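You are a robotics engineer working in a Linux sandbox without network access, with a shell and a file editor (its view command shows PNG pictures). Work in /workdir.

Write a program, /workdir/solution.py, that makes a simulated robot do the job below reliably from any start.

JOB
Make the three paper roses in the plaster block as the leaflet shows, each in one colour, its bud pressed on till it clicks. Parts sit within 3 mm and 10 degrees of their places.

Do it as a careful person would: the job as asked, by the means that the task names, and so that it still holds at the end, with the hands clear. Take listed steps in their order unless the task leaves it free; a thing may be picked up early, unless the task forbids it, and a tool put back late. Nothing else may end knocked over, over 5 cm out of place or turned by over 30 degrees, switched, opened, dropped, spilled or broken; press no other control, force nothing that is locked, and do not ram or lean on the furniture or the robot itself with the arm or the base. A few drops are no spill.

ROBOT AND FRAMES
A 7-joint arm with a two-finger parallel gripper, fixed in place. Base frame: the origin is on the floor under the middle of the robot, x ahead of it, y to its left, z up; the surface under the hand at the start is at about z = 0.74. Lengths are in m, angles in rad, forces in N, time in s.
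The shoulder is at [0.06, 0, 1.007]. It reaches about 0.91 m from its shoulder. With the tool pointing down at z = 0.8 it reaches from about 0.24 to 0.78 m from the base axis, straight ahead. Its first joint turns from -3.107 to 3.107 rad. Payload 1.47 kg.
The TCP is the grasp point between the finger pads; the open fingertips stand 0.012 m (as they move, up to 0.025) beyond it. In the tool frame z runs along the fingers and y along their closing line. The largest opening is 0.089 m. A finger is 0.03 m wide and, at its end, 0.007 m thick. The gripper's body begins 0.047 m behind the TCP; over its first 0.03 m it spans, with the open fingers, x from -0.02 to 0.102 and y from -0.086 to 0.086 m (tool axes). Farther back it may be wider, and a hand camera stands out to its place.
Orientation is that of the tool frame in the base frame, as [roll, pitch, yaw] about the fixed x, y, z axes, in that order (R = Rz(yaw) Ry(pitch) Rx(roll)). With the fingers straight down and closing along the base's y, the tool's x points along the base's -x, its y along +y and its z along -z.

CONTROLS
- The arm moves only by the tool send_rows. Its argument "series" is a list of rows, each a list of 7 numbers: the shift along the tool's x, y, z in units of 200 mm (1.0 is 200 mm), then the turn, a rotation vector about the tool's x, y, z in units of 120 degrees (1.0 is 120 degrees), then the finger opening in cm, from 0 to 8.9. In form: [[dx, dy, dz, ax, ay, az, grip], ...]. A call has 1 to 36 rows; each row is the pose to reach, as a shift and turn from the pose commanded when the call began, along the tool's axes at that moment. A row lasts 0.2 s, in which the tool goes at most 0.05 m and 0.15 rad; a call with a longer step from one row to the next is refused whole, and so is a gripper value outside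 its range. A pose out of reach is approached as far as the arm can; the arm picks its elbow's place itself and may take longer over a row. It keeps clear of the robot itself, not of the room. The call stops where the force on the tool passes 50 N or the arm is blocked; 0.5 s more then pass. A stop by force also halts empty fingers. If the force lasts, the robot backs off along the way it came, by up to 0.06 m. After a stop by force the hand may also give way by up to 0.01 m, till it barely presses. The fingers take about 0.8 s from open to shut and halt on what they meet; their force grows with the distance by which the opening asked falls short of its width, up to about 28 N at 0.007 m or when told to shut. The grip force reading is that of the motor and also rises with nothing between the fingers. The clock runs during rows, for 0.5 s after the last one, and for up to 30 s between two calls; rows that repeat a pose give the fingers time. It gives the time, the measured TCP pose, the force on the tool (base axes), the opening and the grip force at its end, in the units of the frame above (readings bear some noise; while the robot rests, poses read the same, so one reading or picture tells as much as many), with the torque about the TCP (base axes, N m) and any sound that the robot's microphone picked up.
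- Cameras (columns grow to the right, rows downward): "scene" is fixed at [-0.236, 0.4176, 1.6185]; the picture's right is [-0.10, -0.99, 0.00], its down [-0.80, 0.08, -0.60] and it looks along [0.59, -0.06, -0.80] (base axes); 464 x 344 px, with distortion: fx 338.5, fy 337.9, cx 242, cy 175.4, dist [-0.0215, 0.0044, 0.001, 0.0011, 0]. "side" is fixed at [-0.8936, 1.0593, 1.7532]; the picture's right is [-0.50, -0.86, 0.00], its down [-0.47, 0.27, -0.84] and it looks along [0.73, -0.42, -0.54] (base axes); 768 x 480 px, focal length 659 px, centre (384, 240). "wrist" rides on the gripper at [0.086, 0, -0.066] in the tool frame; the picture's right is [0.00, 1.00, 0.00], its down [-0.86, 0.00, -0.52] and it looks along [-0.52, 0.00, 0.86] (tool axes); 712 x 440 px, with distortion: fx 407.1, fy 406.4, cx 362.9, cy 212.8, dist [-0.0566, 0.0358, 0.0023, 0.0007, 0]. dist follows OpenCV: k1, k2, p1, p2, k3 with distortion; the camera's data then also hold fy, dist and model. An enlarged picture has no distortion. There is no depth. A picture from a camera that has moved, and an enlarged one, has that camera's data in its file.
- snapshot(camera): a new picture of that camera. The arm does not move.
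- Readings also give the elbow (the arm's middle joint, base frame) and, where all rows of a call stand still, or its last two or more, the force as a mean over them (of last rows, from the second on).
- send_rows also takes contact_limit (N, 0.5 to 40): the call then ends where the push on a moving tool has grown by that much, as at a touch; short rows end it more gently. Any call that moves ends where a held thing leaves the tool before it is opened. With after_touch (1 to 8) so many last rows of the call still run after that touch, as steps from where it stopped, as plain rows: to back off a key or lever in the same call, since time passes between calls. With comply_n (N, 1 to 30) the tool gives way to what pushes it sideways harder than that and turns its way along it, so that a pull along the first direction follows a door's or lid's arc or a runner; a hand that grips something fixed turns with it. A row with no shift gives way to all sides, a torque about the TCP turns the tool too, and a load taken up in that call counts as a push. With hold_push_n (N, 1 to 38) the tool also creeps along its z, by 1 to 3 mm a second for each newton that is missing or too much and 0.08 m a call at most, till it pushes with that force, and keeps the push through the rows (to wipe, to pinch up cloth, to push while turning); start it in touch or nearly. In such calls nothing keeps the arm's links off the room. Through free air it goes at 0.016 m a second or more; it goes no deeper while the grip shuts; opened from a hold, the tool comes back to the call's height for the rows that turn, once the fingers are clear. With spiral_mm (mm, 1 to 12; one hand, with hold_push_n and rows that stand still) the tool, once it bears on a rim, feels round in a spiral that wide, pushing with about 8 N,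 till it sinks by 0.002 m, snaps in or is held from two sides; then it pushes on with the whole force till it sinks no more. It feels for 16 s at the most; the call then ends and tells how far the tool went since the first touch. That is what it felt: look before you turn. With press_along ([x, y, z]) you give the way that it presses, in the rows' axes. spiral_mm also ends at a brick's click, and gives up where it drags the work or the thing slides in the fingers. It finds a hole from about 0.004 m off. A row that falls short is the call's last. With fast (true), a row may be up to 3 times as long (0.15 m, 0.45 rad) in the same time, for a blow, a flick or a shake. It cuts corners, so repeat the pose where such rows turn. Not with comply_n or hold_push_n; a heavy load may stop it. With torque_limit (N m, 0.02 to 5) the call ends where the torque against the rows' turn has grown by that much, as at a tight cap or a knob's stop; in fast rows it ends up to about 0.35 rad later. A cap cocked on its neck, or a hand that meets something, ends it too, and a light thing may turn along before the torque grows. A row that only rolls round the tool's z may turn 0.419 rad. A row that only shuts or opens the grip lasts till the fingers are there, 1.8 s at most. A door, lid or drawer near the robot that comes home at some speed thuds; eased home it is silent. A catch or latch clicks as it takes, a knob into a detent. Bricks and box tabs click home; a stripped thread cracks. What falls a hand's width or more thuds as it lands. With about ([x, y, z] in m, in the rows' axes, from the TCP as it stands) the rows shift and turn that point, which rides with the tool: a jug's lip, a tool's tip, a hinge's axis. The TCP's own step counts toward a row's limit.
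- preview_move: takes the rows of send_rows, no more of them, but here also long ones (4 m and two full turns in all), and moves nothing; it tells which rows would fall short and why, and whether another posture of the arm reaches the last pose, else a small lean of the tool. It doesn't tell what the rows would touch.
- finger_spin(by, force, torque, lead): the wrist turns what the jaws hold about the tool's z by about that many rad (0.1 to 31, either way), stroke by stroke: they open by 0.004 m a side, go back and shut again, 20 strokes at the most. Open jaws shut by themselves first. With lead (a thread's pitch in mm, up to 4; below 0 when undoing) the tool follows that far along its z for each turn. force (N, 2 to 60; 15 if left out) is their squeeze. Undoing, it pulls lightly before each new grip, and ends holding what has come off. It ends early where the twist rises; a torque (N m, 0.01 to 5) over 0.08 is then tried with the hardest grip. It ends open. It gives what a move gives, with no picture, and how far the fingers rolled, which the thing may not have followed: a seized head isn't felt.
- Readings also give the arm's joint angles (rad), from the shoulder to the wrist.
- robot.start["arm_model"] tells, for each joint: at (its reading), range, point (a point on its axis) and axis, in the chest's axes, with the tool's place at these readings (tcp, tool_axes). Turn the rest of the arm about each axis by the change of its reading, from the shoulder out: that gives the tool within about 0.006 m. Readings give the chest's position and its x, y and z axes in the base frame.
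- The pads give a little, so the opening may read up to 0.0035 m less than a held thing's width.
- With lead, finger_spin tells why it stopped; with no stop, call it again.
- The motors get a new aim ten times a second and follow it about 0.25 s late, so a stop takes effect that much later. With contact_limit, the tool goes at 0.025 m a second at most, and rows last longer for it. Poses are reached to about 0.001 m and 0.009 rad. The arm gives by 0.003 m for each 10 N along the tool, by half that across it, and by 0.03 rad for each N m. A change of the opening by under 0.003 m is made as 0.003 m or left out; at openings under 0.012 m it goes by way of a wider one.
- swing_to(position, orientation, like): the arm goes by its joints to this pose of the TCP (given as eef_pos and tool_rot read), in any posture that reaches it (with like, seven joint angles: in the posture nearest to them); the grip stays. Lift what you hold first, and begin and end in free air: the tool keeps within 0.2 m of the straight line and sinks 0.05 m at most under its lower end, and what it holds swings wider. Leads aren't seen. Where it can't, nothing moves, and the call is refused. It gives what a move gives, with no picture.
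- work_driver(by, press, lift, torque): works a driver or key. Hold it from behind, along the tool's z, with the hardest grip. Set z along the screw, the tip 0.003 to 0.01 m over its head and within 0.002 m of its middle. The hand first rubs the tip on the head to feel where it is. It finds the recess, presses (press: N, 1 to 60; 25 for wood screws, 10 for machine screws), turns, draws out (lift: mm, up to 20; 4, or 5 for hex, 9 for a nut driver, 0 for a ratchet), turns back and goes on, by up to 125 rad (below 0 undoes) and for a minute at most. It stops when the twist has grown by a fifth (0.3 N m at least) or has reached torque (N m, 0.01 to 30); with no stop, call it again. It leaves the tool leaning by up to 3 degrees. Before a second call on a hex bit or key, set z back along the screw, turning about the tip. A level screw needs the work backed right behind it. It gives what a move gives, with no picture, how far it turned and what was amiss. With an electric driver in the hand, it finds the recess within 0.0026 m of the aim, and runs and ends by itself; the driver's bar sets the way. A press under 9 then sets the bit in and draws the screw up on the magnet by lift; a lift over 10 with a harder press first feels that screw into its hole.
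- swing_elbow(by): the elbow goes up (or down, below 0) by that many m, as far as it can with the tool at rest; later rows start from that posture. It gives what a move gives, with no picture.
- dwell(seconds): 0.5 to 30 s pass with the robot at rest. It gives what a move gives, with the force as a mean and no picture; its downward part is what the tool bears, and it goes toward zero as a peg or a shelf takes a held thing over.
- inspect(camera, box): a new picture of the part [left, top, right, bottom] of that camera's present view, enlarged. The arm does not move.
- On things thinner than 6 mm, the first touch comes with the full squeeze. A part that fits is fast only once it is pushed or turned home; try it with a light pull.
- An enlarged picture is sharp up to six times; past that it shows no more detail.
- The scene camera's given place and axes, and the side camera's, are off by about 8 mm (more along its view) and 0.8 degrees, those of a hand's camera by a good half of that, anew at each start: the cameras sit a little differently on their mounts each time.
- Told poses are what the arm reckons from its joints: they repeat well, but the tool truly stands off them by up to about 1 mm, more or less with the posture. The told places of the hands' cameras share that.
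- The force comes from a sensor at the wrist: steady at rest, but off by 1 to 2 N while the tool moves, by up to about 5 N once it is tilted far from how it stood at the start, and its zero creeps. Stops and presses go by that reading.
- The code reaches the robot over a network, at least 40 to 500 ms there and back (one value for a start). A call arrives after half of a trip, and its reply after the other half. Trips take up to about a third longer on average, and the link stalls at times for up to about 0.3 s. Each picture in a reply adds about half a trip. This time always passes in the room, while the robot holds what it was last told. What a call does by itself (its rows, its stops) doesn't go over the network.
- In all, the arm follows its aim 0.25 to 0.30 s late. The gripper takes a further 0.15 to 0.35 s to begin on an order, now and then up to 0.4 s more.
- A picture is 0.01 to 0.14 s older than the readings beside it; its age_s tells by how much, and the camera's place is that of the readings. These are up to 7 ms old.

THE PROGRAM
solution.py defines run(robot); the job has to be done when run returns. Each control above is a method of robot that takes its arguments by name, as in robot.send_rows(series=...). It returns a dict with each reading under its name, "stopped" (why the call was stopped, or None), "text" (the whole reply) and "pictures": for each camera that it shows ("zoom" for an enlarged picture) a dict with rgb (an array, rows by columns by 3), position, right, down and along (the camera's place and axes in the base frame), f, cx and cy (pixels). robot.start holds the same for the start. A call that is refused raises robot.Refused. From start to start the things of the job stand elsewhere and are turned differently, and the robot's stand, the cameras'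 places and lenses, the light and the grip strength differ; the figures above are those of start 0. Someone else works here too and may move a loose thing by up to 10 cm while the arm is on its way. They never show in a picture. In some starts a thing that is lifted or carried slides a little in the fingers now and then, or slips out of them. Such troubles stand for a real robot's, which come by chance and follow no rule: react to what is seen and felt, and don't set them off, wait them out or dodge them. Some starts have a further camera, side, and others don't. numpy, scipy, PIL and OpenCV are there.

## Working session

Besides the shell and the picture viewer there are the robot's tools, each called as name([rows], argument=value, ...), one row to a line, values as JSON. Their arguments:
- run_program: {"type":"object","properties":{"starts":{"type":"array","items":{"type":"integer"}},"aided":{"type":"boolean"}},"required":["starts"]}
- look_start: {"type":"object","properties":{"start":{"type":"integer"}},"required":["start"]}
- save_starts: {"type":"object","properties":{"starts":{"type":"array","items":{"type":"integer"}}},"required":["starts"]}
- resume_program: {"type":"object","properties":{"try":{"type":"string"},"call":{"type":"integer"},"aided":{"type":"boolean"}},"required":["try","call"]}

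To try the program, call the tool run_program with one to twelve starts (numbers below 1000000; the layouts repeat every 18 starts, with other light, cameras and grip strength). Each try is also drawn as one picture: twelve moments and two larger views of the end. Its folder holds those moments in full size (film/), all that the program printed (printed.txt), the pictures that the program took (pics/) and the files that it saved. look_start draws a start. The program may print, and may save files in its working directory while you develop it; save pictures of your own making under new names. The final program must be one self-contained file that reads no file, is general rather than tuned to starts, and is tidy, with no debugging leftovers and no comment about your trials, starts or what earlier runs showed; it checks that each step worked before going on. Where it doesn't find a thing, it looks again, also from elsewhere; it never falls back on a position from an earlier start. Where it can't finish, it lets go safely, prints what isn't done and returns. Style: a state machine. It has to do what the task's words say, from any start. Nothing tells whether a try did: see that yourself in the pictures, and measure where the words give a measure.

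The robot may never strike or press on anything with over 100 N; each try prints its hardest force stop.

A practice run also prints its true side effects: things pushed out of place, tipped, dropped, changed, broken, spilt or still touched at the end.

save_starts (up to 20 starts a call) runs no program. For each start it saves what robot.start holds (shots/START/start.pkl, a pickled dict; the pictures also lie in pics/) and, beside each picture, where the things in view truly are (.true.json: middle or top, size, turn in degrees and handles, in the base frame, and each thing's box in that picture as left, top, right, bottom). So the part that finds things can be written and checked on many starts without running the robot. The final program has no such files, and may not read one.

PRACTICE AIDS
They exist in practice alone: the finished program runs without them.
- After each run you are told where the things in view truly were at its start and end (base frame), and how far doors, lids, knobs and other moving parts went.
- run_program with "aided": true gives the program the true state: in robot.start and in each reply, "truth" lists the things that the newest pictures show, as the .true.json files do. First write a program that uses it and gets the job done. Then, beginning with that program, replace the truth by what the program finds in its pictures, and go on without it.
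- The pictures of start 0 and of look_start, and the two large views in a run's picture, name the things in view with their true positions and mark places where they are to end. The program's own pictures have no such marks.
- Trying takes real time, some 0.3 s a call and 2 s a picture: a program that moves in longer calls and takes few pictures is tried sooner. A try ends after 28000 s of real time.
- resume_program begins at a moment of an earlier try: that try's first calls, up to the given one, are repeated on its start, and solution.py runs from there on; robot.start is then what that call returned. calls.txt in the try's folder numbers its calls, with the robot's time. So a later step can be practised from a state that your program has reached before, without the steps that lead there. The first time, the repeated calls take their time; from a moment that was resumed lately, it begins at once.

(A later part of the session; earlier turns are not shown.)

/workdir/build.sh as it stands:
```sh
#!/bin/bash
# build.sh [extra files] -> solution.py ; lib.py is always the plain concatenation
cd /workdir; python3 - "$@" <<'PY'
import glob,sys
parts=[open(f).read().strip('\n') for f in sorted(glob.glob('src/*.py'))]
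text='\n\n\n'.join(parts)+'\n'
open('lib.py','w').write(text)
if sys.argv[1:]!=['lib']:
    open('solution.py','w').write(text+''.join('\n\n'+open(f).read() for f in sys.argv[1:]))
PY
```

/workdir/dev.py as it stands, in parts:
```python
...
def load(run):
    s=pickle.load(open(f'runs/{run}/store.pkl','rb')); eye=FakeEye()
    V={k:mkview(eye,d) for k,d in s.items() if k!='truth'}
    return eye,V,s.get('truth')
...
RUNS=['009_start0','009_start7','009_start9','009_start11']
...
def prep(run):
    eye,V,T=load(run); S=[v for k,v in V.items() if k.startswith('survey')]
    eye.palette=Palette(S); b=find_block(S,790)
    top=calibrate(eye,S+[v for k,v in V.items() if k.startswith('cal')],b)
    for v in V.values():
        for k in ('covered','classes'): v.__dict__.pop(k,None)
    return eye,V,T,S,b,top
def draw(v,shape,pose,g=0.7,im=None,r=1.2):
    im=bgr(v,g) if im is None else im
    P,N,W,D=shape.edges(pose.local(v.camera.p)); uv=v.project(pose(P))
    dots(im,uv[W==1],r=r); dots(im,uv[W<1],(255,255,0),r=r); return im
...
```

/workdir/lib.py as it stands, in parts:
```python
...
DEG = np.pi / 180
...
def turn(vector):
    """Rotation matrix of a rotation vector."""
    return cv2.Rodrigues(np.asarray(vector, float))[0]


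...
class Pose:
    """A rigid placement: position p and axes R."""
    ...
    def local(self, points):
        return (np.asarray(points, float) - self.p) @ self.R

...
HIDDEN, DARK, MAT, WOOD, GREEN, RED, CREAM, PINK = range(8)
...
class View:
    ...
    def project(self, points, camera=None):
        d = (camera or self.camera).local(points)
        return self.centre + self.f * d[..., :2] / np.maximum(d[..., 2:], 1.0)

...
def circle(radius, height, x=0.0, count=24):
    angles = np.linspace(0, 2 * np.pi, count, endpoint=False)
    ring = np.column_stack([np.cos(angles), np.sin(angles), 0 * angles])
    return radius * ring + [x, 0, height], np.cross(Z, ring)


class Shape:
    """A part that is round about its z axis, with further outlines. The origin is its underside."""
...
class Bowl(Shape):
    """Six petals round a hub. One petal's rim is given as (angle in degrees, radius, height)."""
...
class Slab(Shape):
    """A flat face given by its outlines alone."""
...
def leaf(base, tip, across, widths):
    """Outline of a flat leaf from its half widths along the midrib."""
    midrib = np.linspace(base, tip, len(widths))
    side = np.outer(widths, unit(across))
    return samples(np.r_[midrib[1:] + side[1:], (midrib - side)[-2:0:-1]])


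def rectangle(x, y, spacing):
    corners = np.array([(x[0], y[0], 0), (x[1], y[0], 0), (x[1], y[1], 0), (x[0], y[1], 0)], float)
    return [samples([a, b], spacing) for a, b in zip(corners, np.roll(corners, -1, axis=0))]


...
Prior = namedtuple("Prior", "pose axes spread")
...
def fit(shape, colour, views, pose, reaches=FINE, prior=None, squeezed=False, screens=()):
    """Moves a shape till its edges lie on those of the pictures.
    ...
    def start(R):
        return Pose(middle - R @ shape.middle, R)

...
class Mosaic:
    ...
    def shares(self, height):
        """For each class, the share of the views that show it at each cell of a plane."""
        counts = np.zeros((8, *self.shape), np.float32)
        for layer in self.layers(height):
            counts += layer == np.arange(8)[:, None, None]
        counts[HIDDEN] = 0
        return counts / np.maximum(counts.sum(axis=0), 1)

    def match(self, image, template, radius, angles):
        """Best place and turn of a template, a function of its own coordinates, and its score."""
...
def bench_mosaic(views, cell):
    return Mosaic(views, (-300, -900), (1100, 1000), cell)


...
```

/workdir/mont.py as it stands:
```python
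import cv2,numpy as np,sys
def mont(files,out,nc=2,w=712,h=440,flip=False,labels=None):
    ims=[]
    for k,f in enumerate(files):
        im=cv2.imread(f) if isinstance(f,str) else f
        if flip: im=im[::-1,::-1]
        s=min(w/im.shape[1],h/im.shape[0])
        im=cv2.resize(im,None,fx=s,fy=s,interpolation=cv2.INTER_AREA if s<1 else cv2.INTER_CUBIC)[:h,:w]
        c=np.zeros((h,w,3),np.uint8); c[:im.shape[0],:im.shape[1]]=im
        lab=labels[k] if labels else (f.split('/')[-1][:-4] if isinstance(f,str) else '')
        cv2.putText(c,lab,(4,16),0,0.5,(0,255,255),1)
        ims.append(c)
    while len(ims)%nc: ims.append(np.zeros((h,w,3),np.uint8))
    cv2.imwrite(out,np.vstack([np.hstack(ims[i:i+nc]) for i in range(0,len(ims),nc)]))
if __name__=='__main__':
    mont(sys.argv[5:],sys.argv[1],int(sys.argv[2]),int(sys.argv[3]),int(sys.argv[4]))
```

View /workdir/v/a.png

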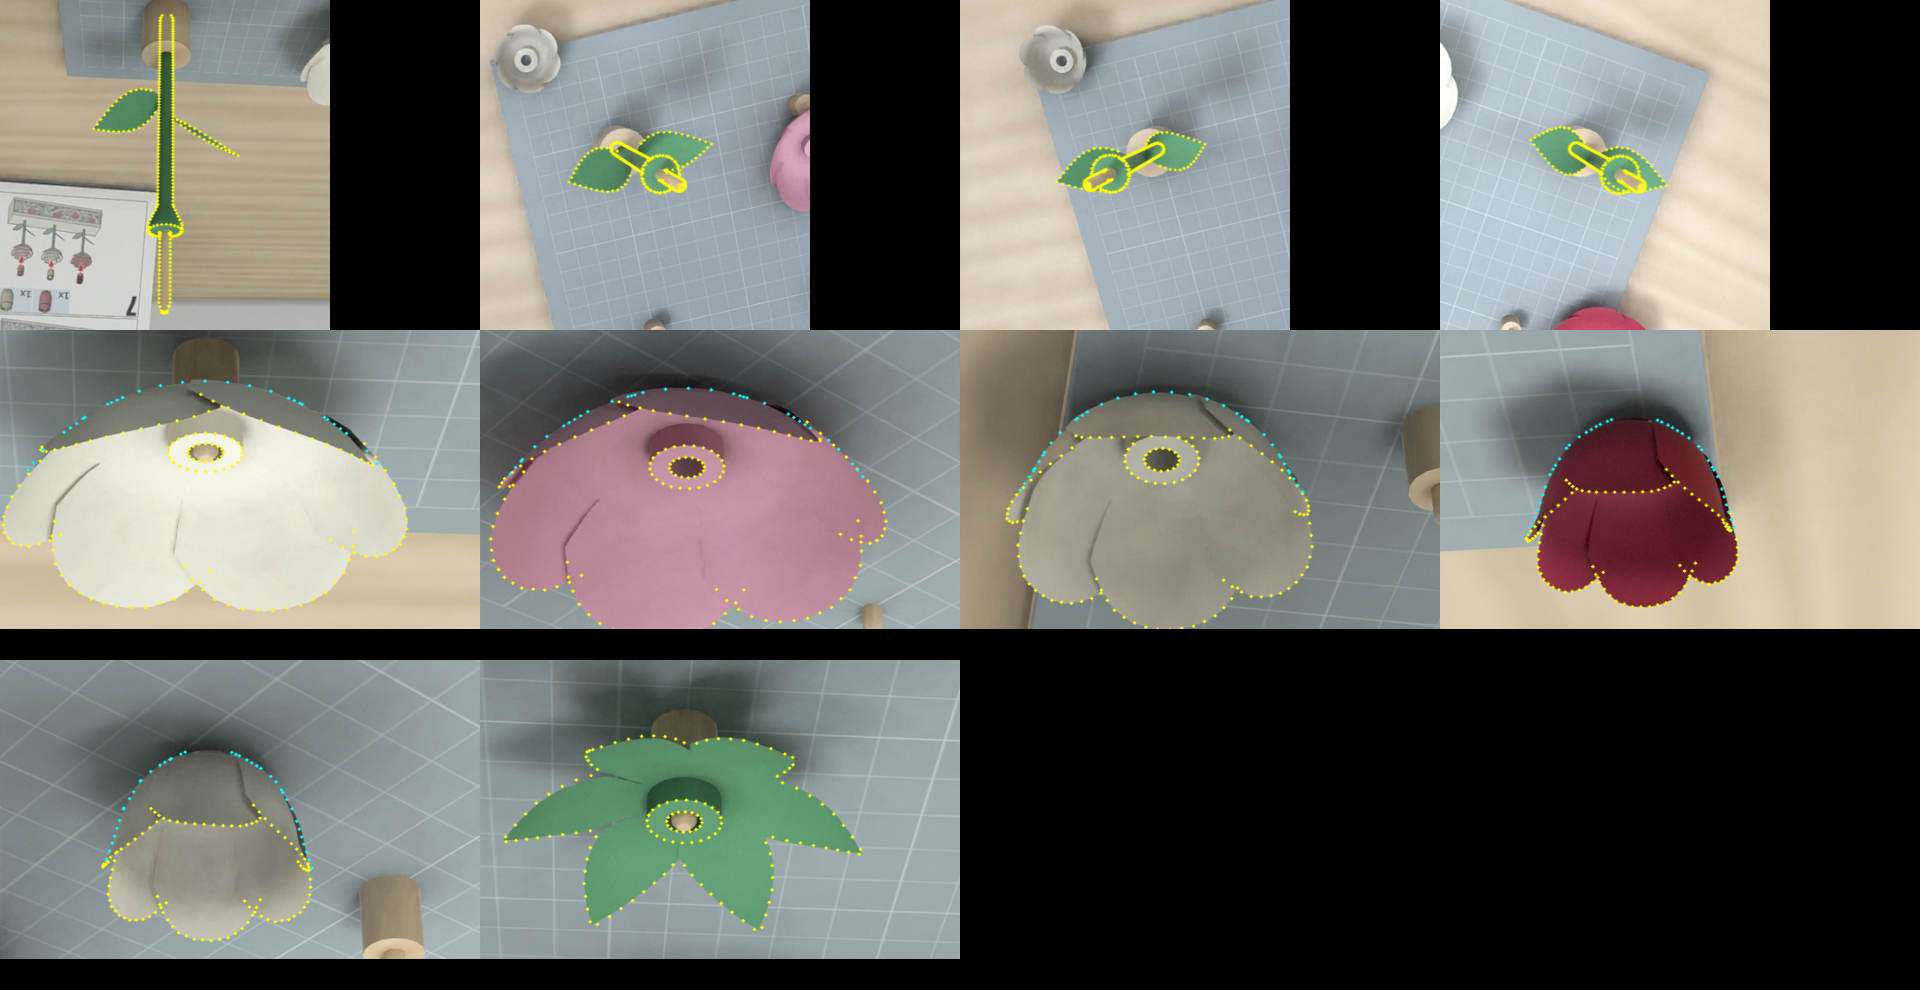

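```bash
cd /workdir && cat > src/c_parts.py <<'EOF'
CALYX = Bowl("calyx", [(5.5, 0), (10, 0.7), (14.6, 2), (19.5, 4.1), (23.7, 7.5), (26.6, 10)],
             [(-28.3, 14.6, 2), (-22.3, 17.2, 3), (-16.8, 19.5, 4.1), (-11.3, 21.8, 5.6), (-5.3, 24, 7.5),
              (0.7, 26.4, 9.8), (6.7, 24, 7.5), (12.7, 21.8, 5.6), (18.2, 19.5, 4.1), (23.7, 17.2, 3),
              (29.7, 14.6, 2)])
LARGE = Bowl("large ring", [(5.5, 0), (12, 1.5), (17.6, 4), (21.3, 7.2), (25.5, 12), (28.7, 18)],
             [(-36.6, 23.7, 10.7), (-30.6, 25.7, 13.6), (-23.6, 27, 15.8), (-16.6, 27.9, 17.1), (-6.6, 28.5, 17.9),
              (3.4, 28.7, 18), (13.4, 28.5, 17.3), (23.4, 27.7, 15.5), (30.4, 26.6, 13.3), (34, 25.8, 11.8)])
MEDIUM = Bowl("medium ring", [(5.5, 0), (10.3, 1.8), (14.9, 5), (17.8, 9), (19.8, 14.5), (22.2, 20)],
              [(-35, 19, 13.9), (-29, 20, 16.3), (-23, 20.9, 18.1), (-16, 21.5, 19.2), (-7, 22, 20), (2, 22.2, 20),
               (11, 22.2, 19.7), (20, 21.9, 18.6), (27, 21.3, 17.1), (33, 20.6, 15.1)])
SMALL = Bowl("small ring", [(5.5, 0), (7.8, 2), (10.9, 5.5), (12.8, 10), (13.9, 15), (15.2, 20.4)],
             [(-36, 12.9, 15), (-30, 13.5, 17.3), (-23, 14.1, 18.8), (-17, 14.6, 19.8), (-7, 15, 20.4), (3, 15.2, 20.4),
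              (13, 15.25, 20), (23, 14.9, 18.7), (29, 14.4, 17.1), (33, 14.2, 15.8)])
BUD = Shape("bud", [(5.45, 0), (7.8, 7), (7.7, 20), (7.0, 25.5), (3, 27.8)], [circle(5.45, 0), circle(6.8, 26)])
LEAF = [0, 5.2, 8.4, 9.7, 8.9, 6.7, 3.6, 0]
STEM = Shape("stem", [(2, 0), (3, 2.5), (3, 97.5), (6.5, 105.5), (6.5, 108), (2, 108.1), (2, 135.5), (0.9, 139)],
             [circle(6.5, 108), circle(2, 0, count=12), circle(0.9, 139, count=8)],
             [leaf((0.5, 0, 45.8), (29.9, 0, 63.9), (-0.23, 1, 0.39), LEAF),
              leaf((-0.5, 0, 55.8), (-29.9, 0, 73.9), (0.23, -1, 0.39), LEAF)])
SPIKE = Shape("spike", [(2, 112), (2, 135.5), (0.9, 139)], [circle(0.9, 139, count=8)])
COLLAR = 108.0
HOLES = np.array([-80.0, 0.0, 80.0])
BLOCK_SIZE = np.array([236.0, 58.0, 50.0])
BLOCK = Slab("block", rectangle((-118, 118), (-29, 29), 5), [circle(3.5, 0, x, 16) for x in HOLES])
EOF
cat > t_leaf.py <<'EOF'
from dev import *
ims=[];items=[]
def card(u,v):
    inner=(abs(u)<205)&(v>4)&(v<60); front=(abs(u)<205)&(v<-4)&(v>-30); side=(abs(u)>225)&(abs(u)<260)&(v>-30)&(v<40)
    return inner/inner.sum()-.6*front/front.sum()-.6*side/side.sum()
for r in RUNS:
    eye,V,T,S,b,top=prep(r); m=bench_mosaic(S,6.); sh=m.shares(742); az=np.arctan2(top.p[1],top.p[0]-60)
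    t0=time.time(); sc,pl,an=m.match(sh[CREAM]+sh[PINK]+sh[RED],card,270,az-np.pi/2+np.arange(-50,51,2)*DEG); print(sc,pl,an/DEG,(an-az)/DEG+90,time.time()-t0)
    pose=Pose([*pl,742],turn(Z*an)@turn(X*60*DEG))
    vs=sorted(S,key=lambda v:abs(v.project(pose.p)[1]-200))[:4]
    sl=Slab('card',rectangle((-210,210),(0,297),8))
    f=fit(sl,CREAM,vs,pose,(20,15,12,10,8,6,4,3,2),Prior(pose,np.eye(3),[20,20,3,.2,.2,.2])); print(f.pose.p,f.pose.tilt/DEG,f.support)
    for v in vs[:2]: ims.append(draw(v,sl,f.pose))
mont(ims,'v/a.png',4,480,297)
EOF
python3 t_leaf.py; python3 - <<'EOF'
import cv2
from mont import mont
ims=[]
for s in range(18):
    import os
    f=f'shots/{s}/pics/000_side.png'
    if os.path.exists(f): ims.append(cv2.imread(f)[40:400,100:580])
mont(ims[:8],'v/b.png',4,480,360)
EOF
```

```text
0.92618674 [600. 492.] -49.84000995932994 -8.0 0.14959454536437988
[598.31 493.78 745.28] 60.14165776990214 0.948064985316844
0.93939394 [552. 552.] -31.35015922215641 4.000000000000014 0.13251757621765137
[553.41 551.75 743.79] 60.67932115940566 0.9654774746493807
0.946537 [660.   6.] -93.54307290924524 -10.000000000000014 0.1282496452331543
[658.49  13.63 745.11] 60.02187558237739 0.968036787103352
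0.92828655 [ 252. -900.] -1.3137391758042334 46.0 0.13773798942565918
[ 269.21 -897.64  741.84] 62.774848278770676 0.1473987286741901
```

View /workdir/v/a.png

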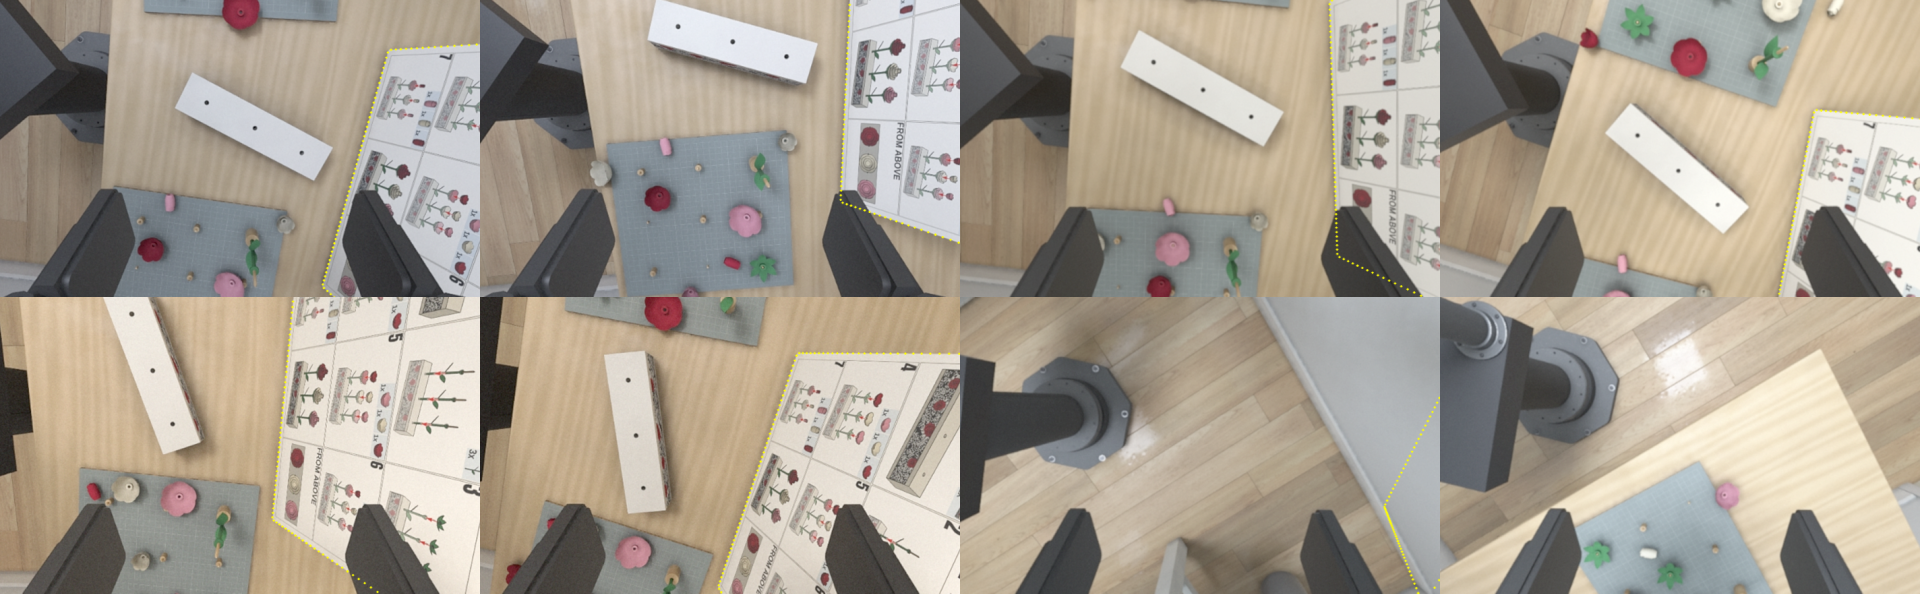

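View /workdir/v/b.png

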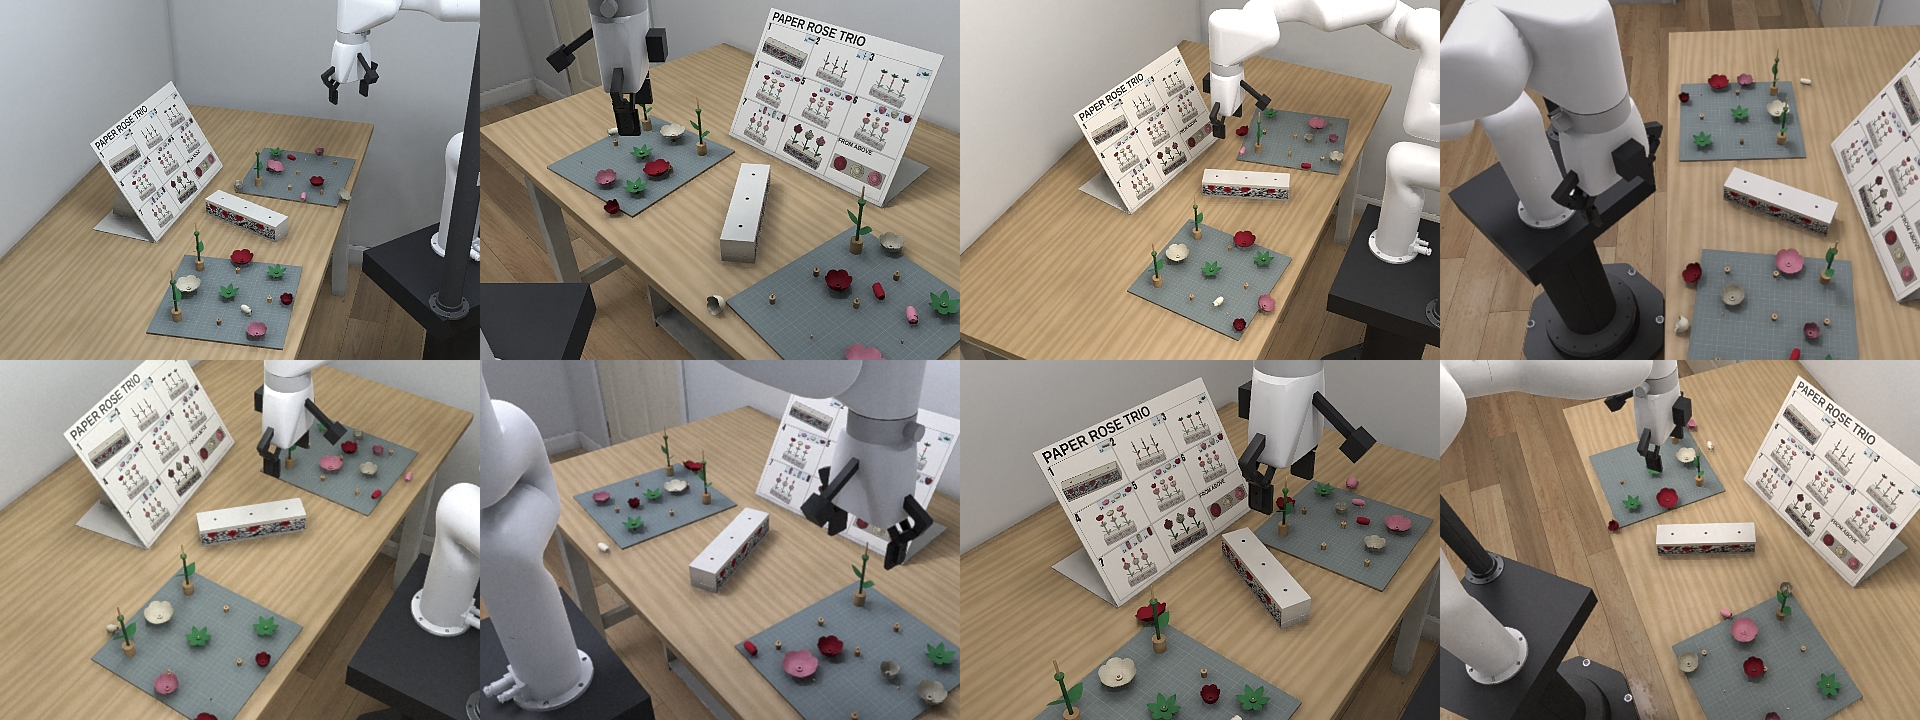

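```bash
cd /workdir && cat > t_leaf2.py <<'EOF'
from dev import *
st=pickle.load(open('shots/0/start.pkl','rb')); p=st['pictures']['side']
A=np.array([p['right'],p['down'],p['along']]); C=np.array(p['position'])*1000
pose=Pose([598.3,493.8,745.3],turn(Z*-49.8*DEG)@turn(X*60*DEG))
for uv in [(190,156),(274,121),(257,278),(322,214)]:
    d=np.r_[(np.array(uv)-[p['cx'],p['cy']])/p['f'],1]@A; t=(pose.p-C)@pose.axis/(d@pose.axis); print(pose.local(C+t*d),C+t*d)
print(st.keys()); m=st['arm_model']; print(m)
EOF
python3 t_leaf2.py; python3 - <<'EOF'
import pickle,cv2
from mont import mont
ims=[cv2.imread(f'/workdir/shots/{s}/pics/000_side.png') for s in (1,10)if __import__('os').path.exists(f'/workdir/shots/{s}/pics/000_side.png')]
d=pickle.load(open('/workdir/runs/005_start2/sidecam.pkl','rb')); ims.append(d['pic']['rgb'][...,::-1].copy())
mont(ims,'/workdir/v/a.png',2,768,480)
EOF
```

```text
[-159.21  345.49    0.  ] [ 627.48  726.9  1044.5 ]
[218.18 285.8    0.  ] [848.27 419.39 992.81]
[-201.09   -2.32    0.  ] [467.62 646.64 743.29]
[183.67 -24.64   0.  ] [707.44 345.56 723.96]
dict_keys(['stopped', 'text', 'clock', 'eef_pos', 'tool_rot', 'ft_force', 'moment', 'grip_width', 'grasp_force', 'joint angles', 'elbow', 'chest position', 'chest axes', 'pictures', 'arm_model'])
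{'at': [1.52489, -0.72414, -0.92415, 2.13681, -0.55885, 1.50639, -2.35619], 'range': [[-3.05433, 3.05433], [-2.02458, 2.05949], [-3.05433, 3.05433], [-0.05236, 3.15905], [-3.05433, 3.05433], [-1.65806, 3.10669], [-3.05433, 3.05433]], 'point': [[0.06, 0.0, 0.0], [0.06, 0.0, 0.0], [0.0511, -0.1939, 0.2195], [0.094, -0.1722, 0.2404], [0.3681, 0.0431, 0.2838], [0.3681, 0.0431, 0.2838], [0.4219, 0.0967, 0.1868]], 'axis': [[0.0, 0.0, 1.0], [-0.999, 0.0458, 0.0], [-0.0304, -0.6619, 0.749], [-0.5744, 0.6248, 0.5288], [0.7067, 0.7046, -0.0648], [-0.7061, 0.7081, -0.0004], [0.0, -0.0006, -1.0]], 'slides': [False, False, False, False, False, False, False], 'tcp': [0.4219, 0.0966, 0.037], 'tool_axes': [[-1.0, 0.0015, 0.0], [0.0015, 1.0, -0.0006], [0.0, -0.0006, -1.0]]}
```

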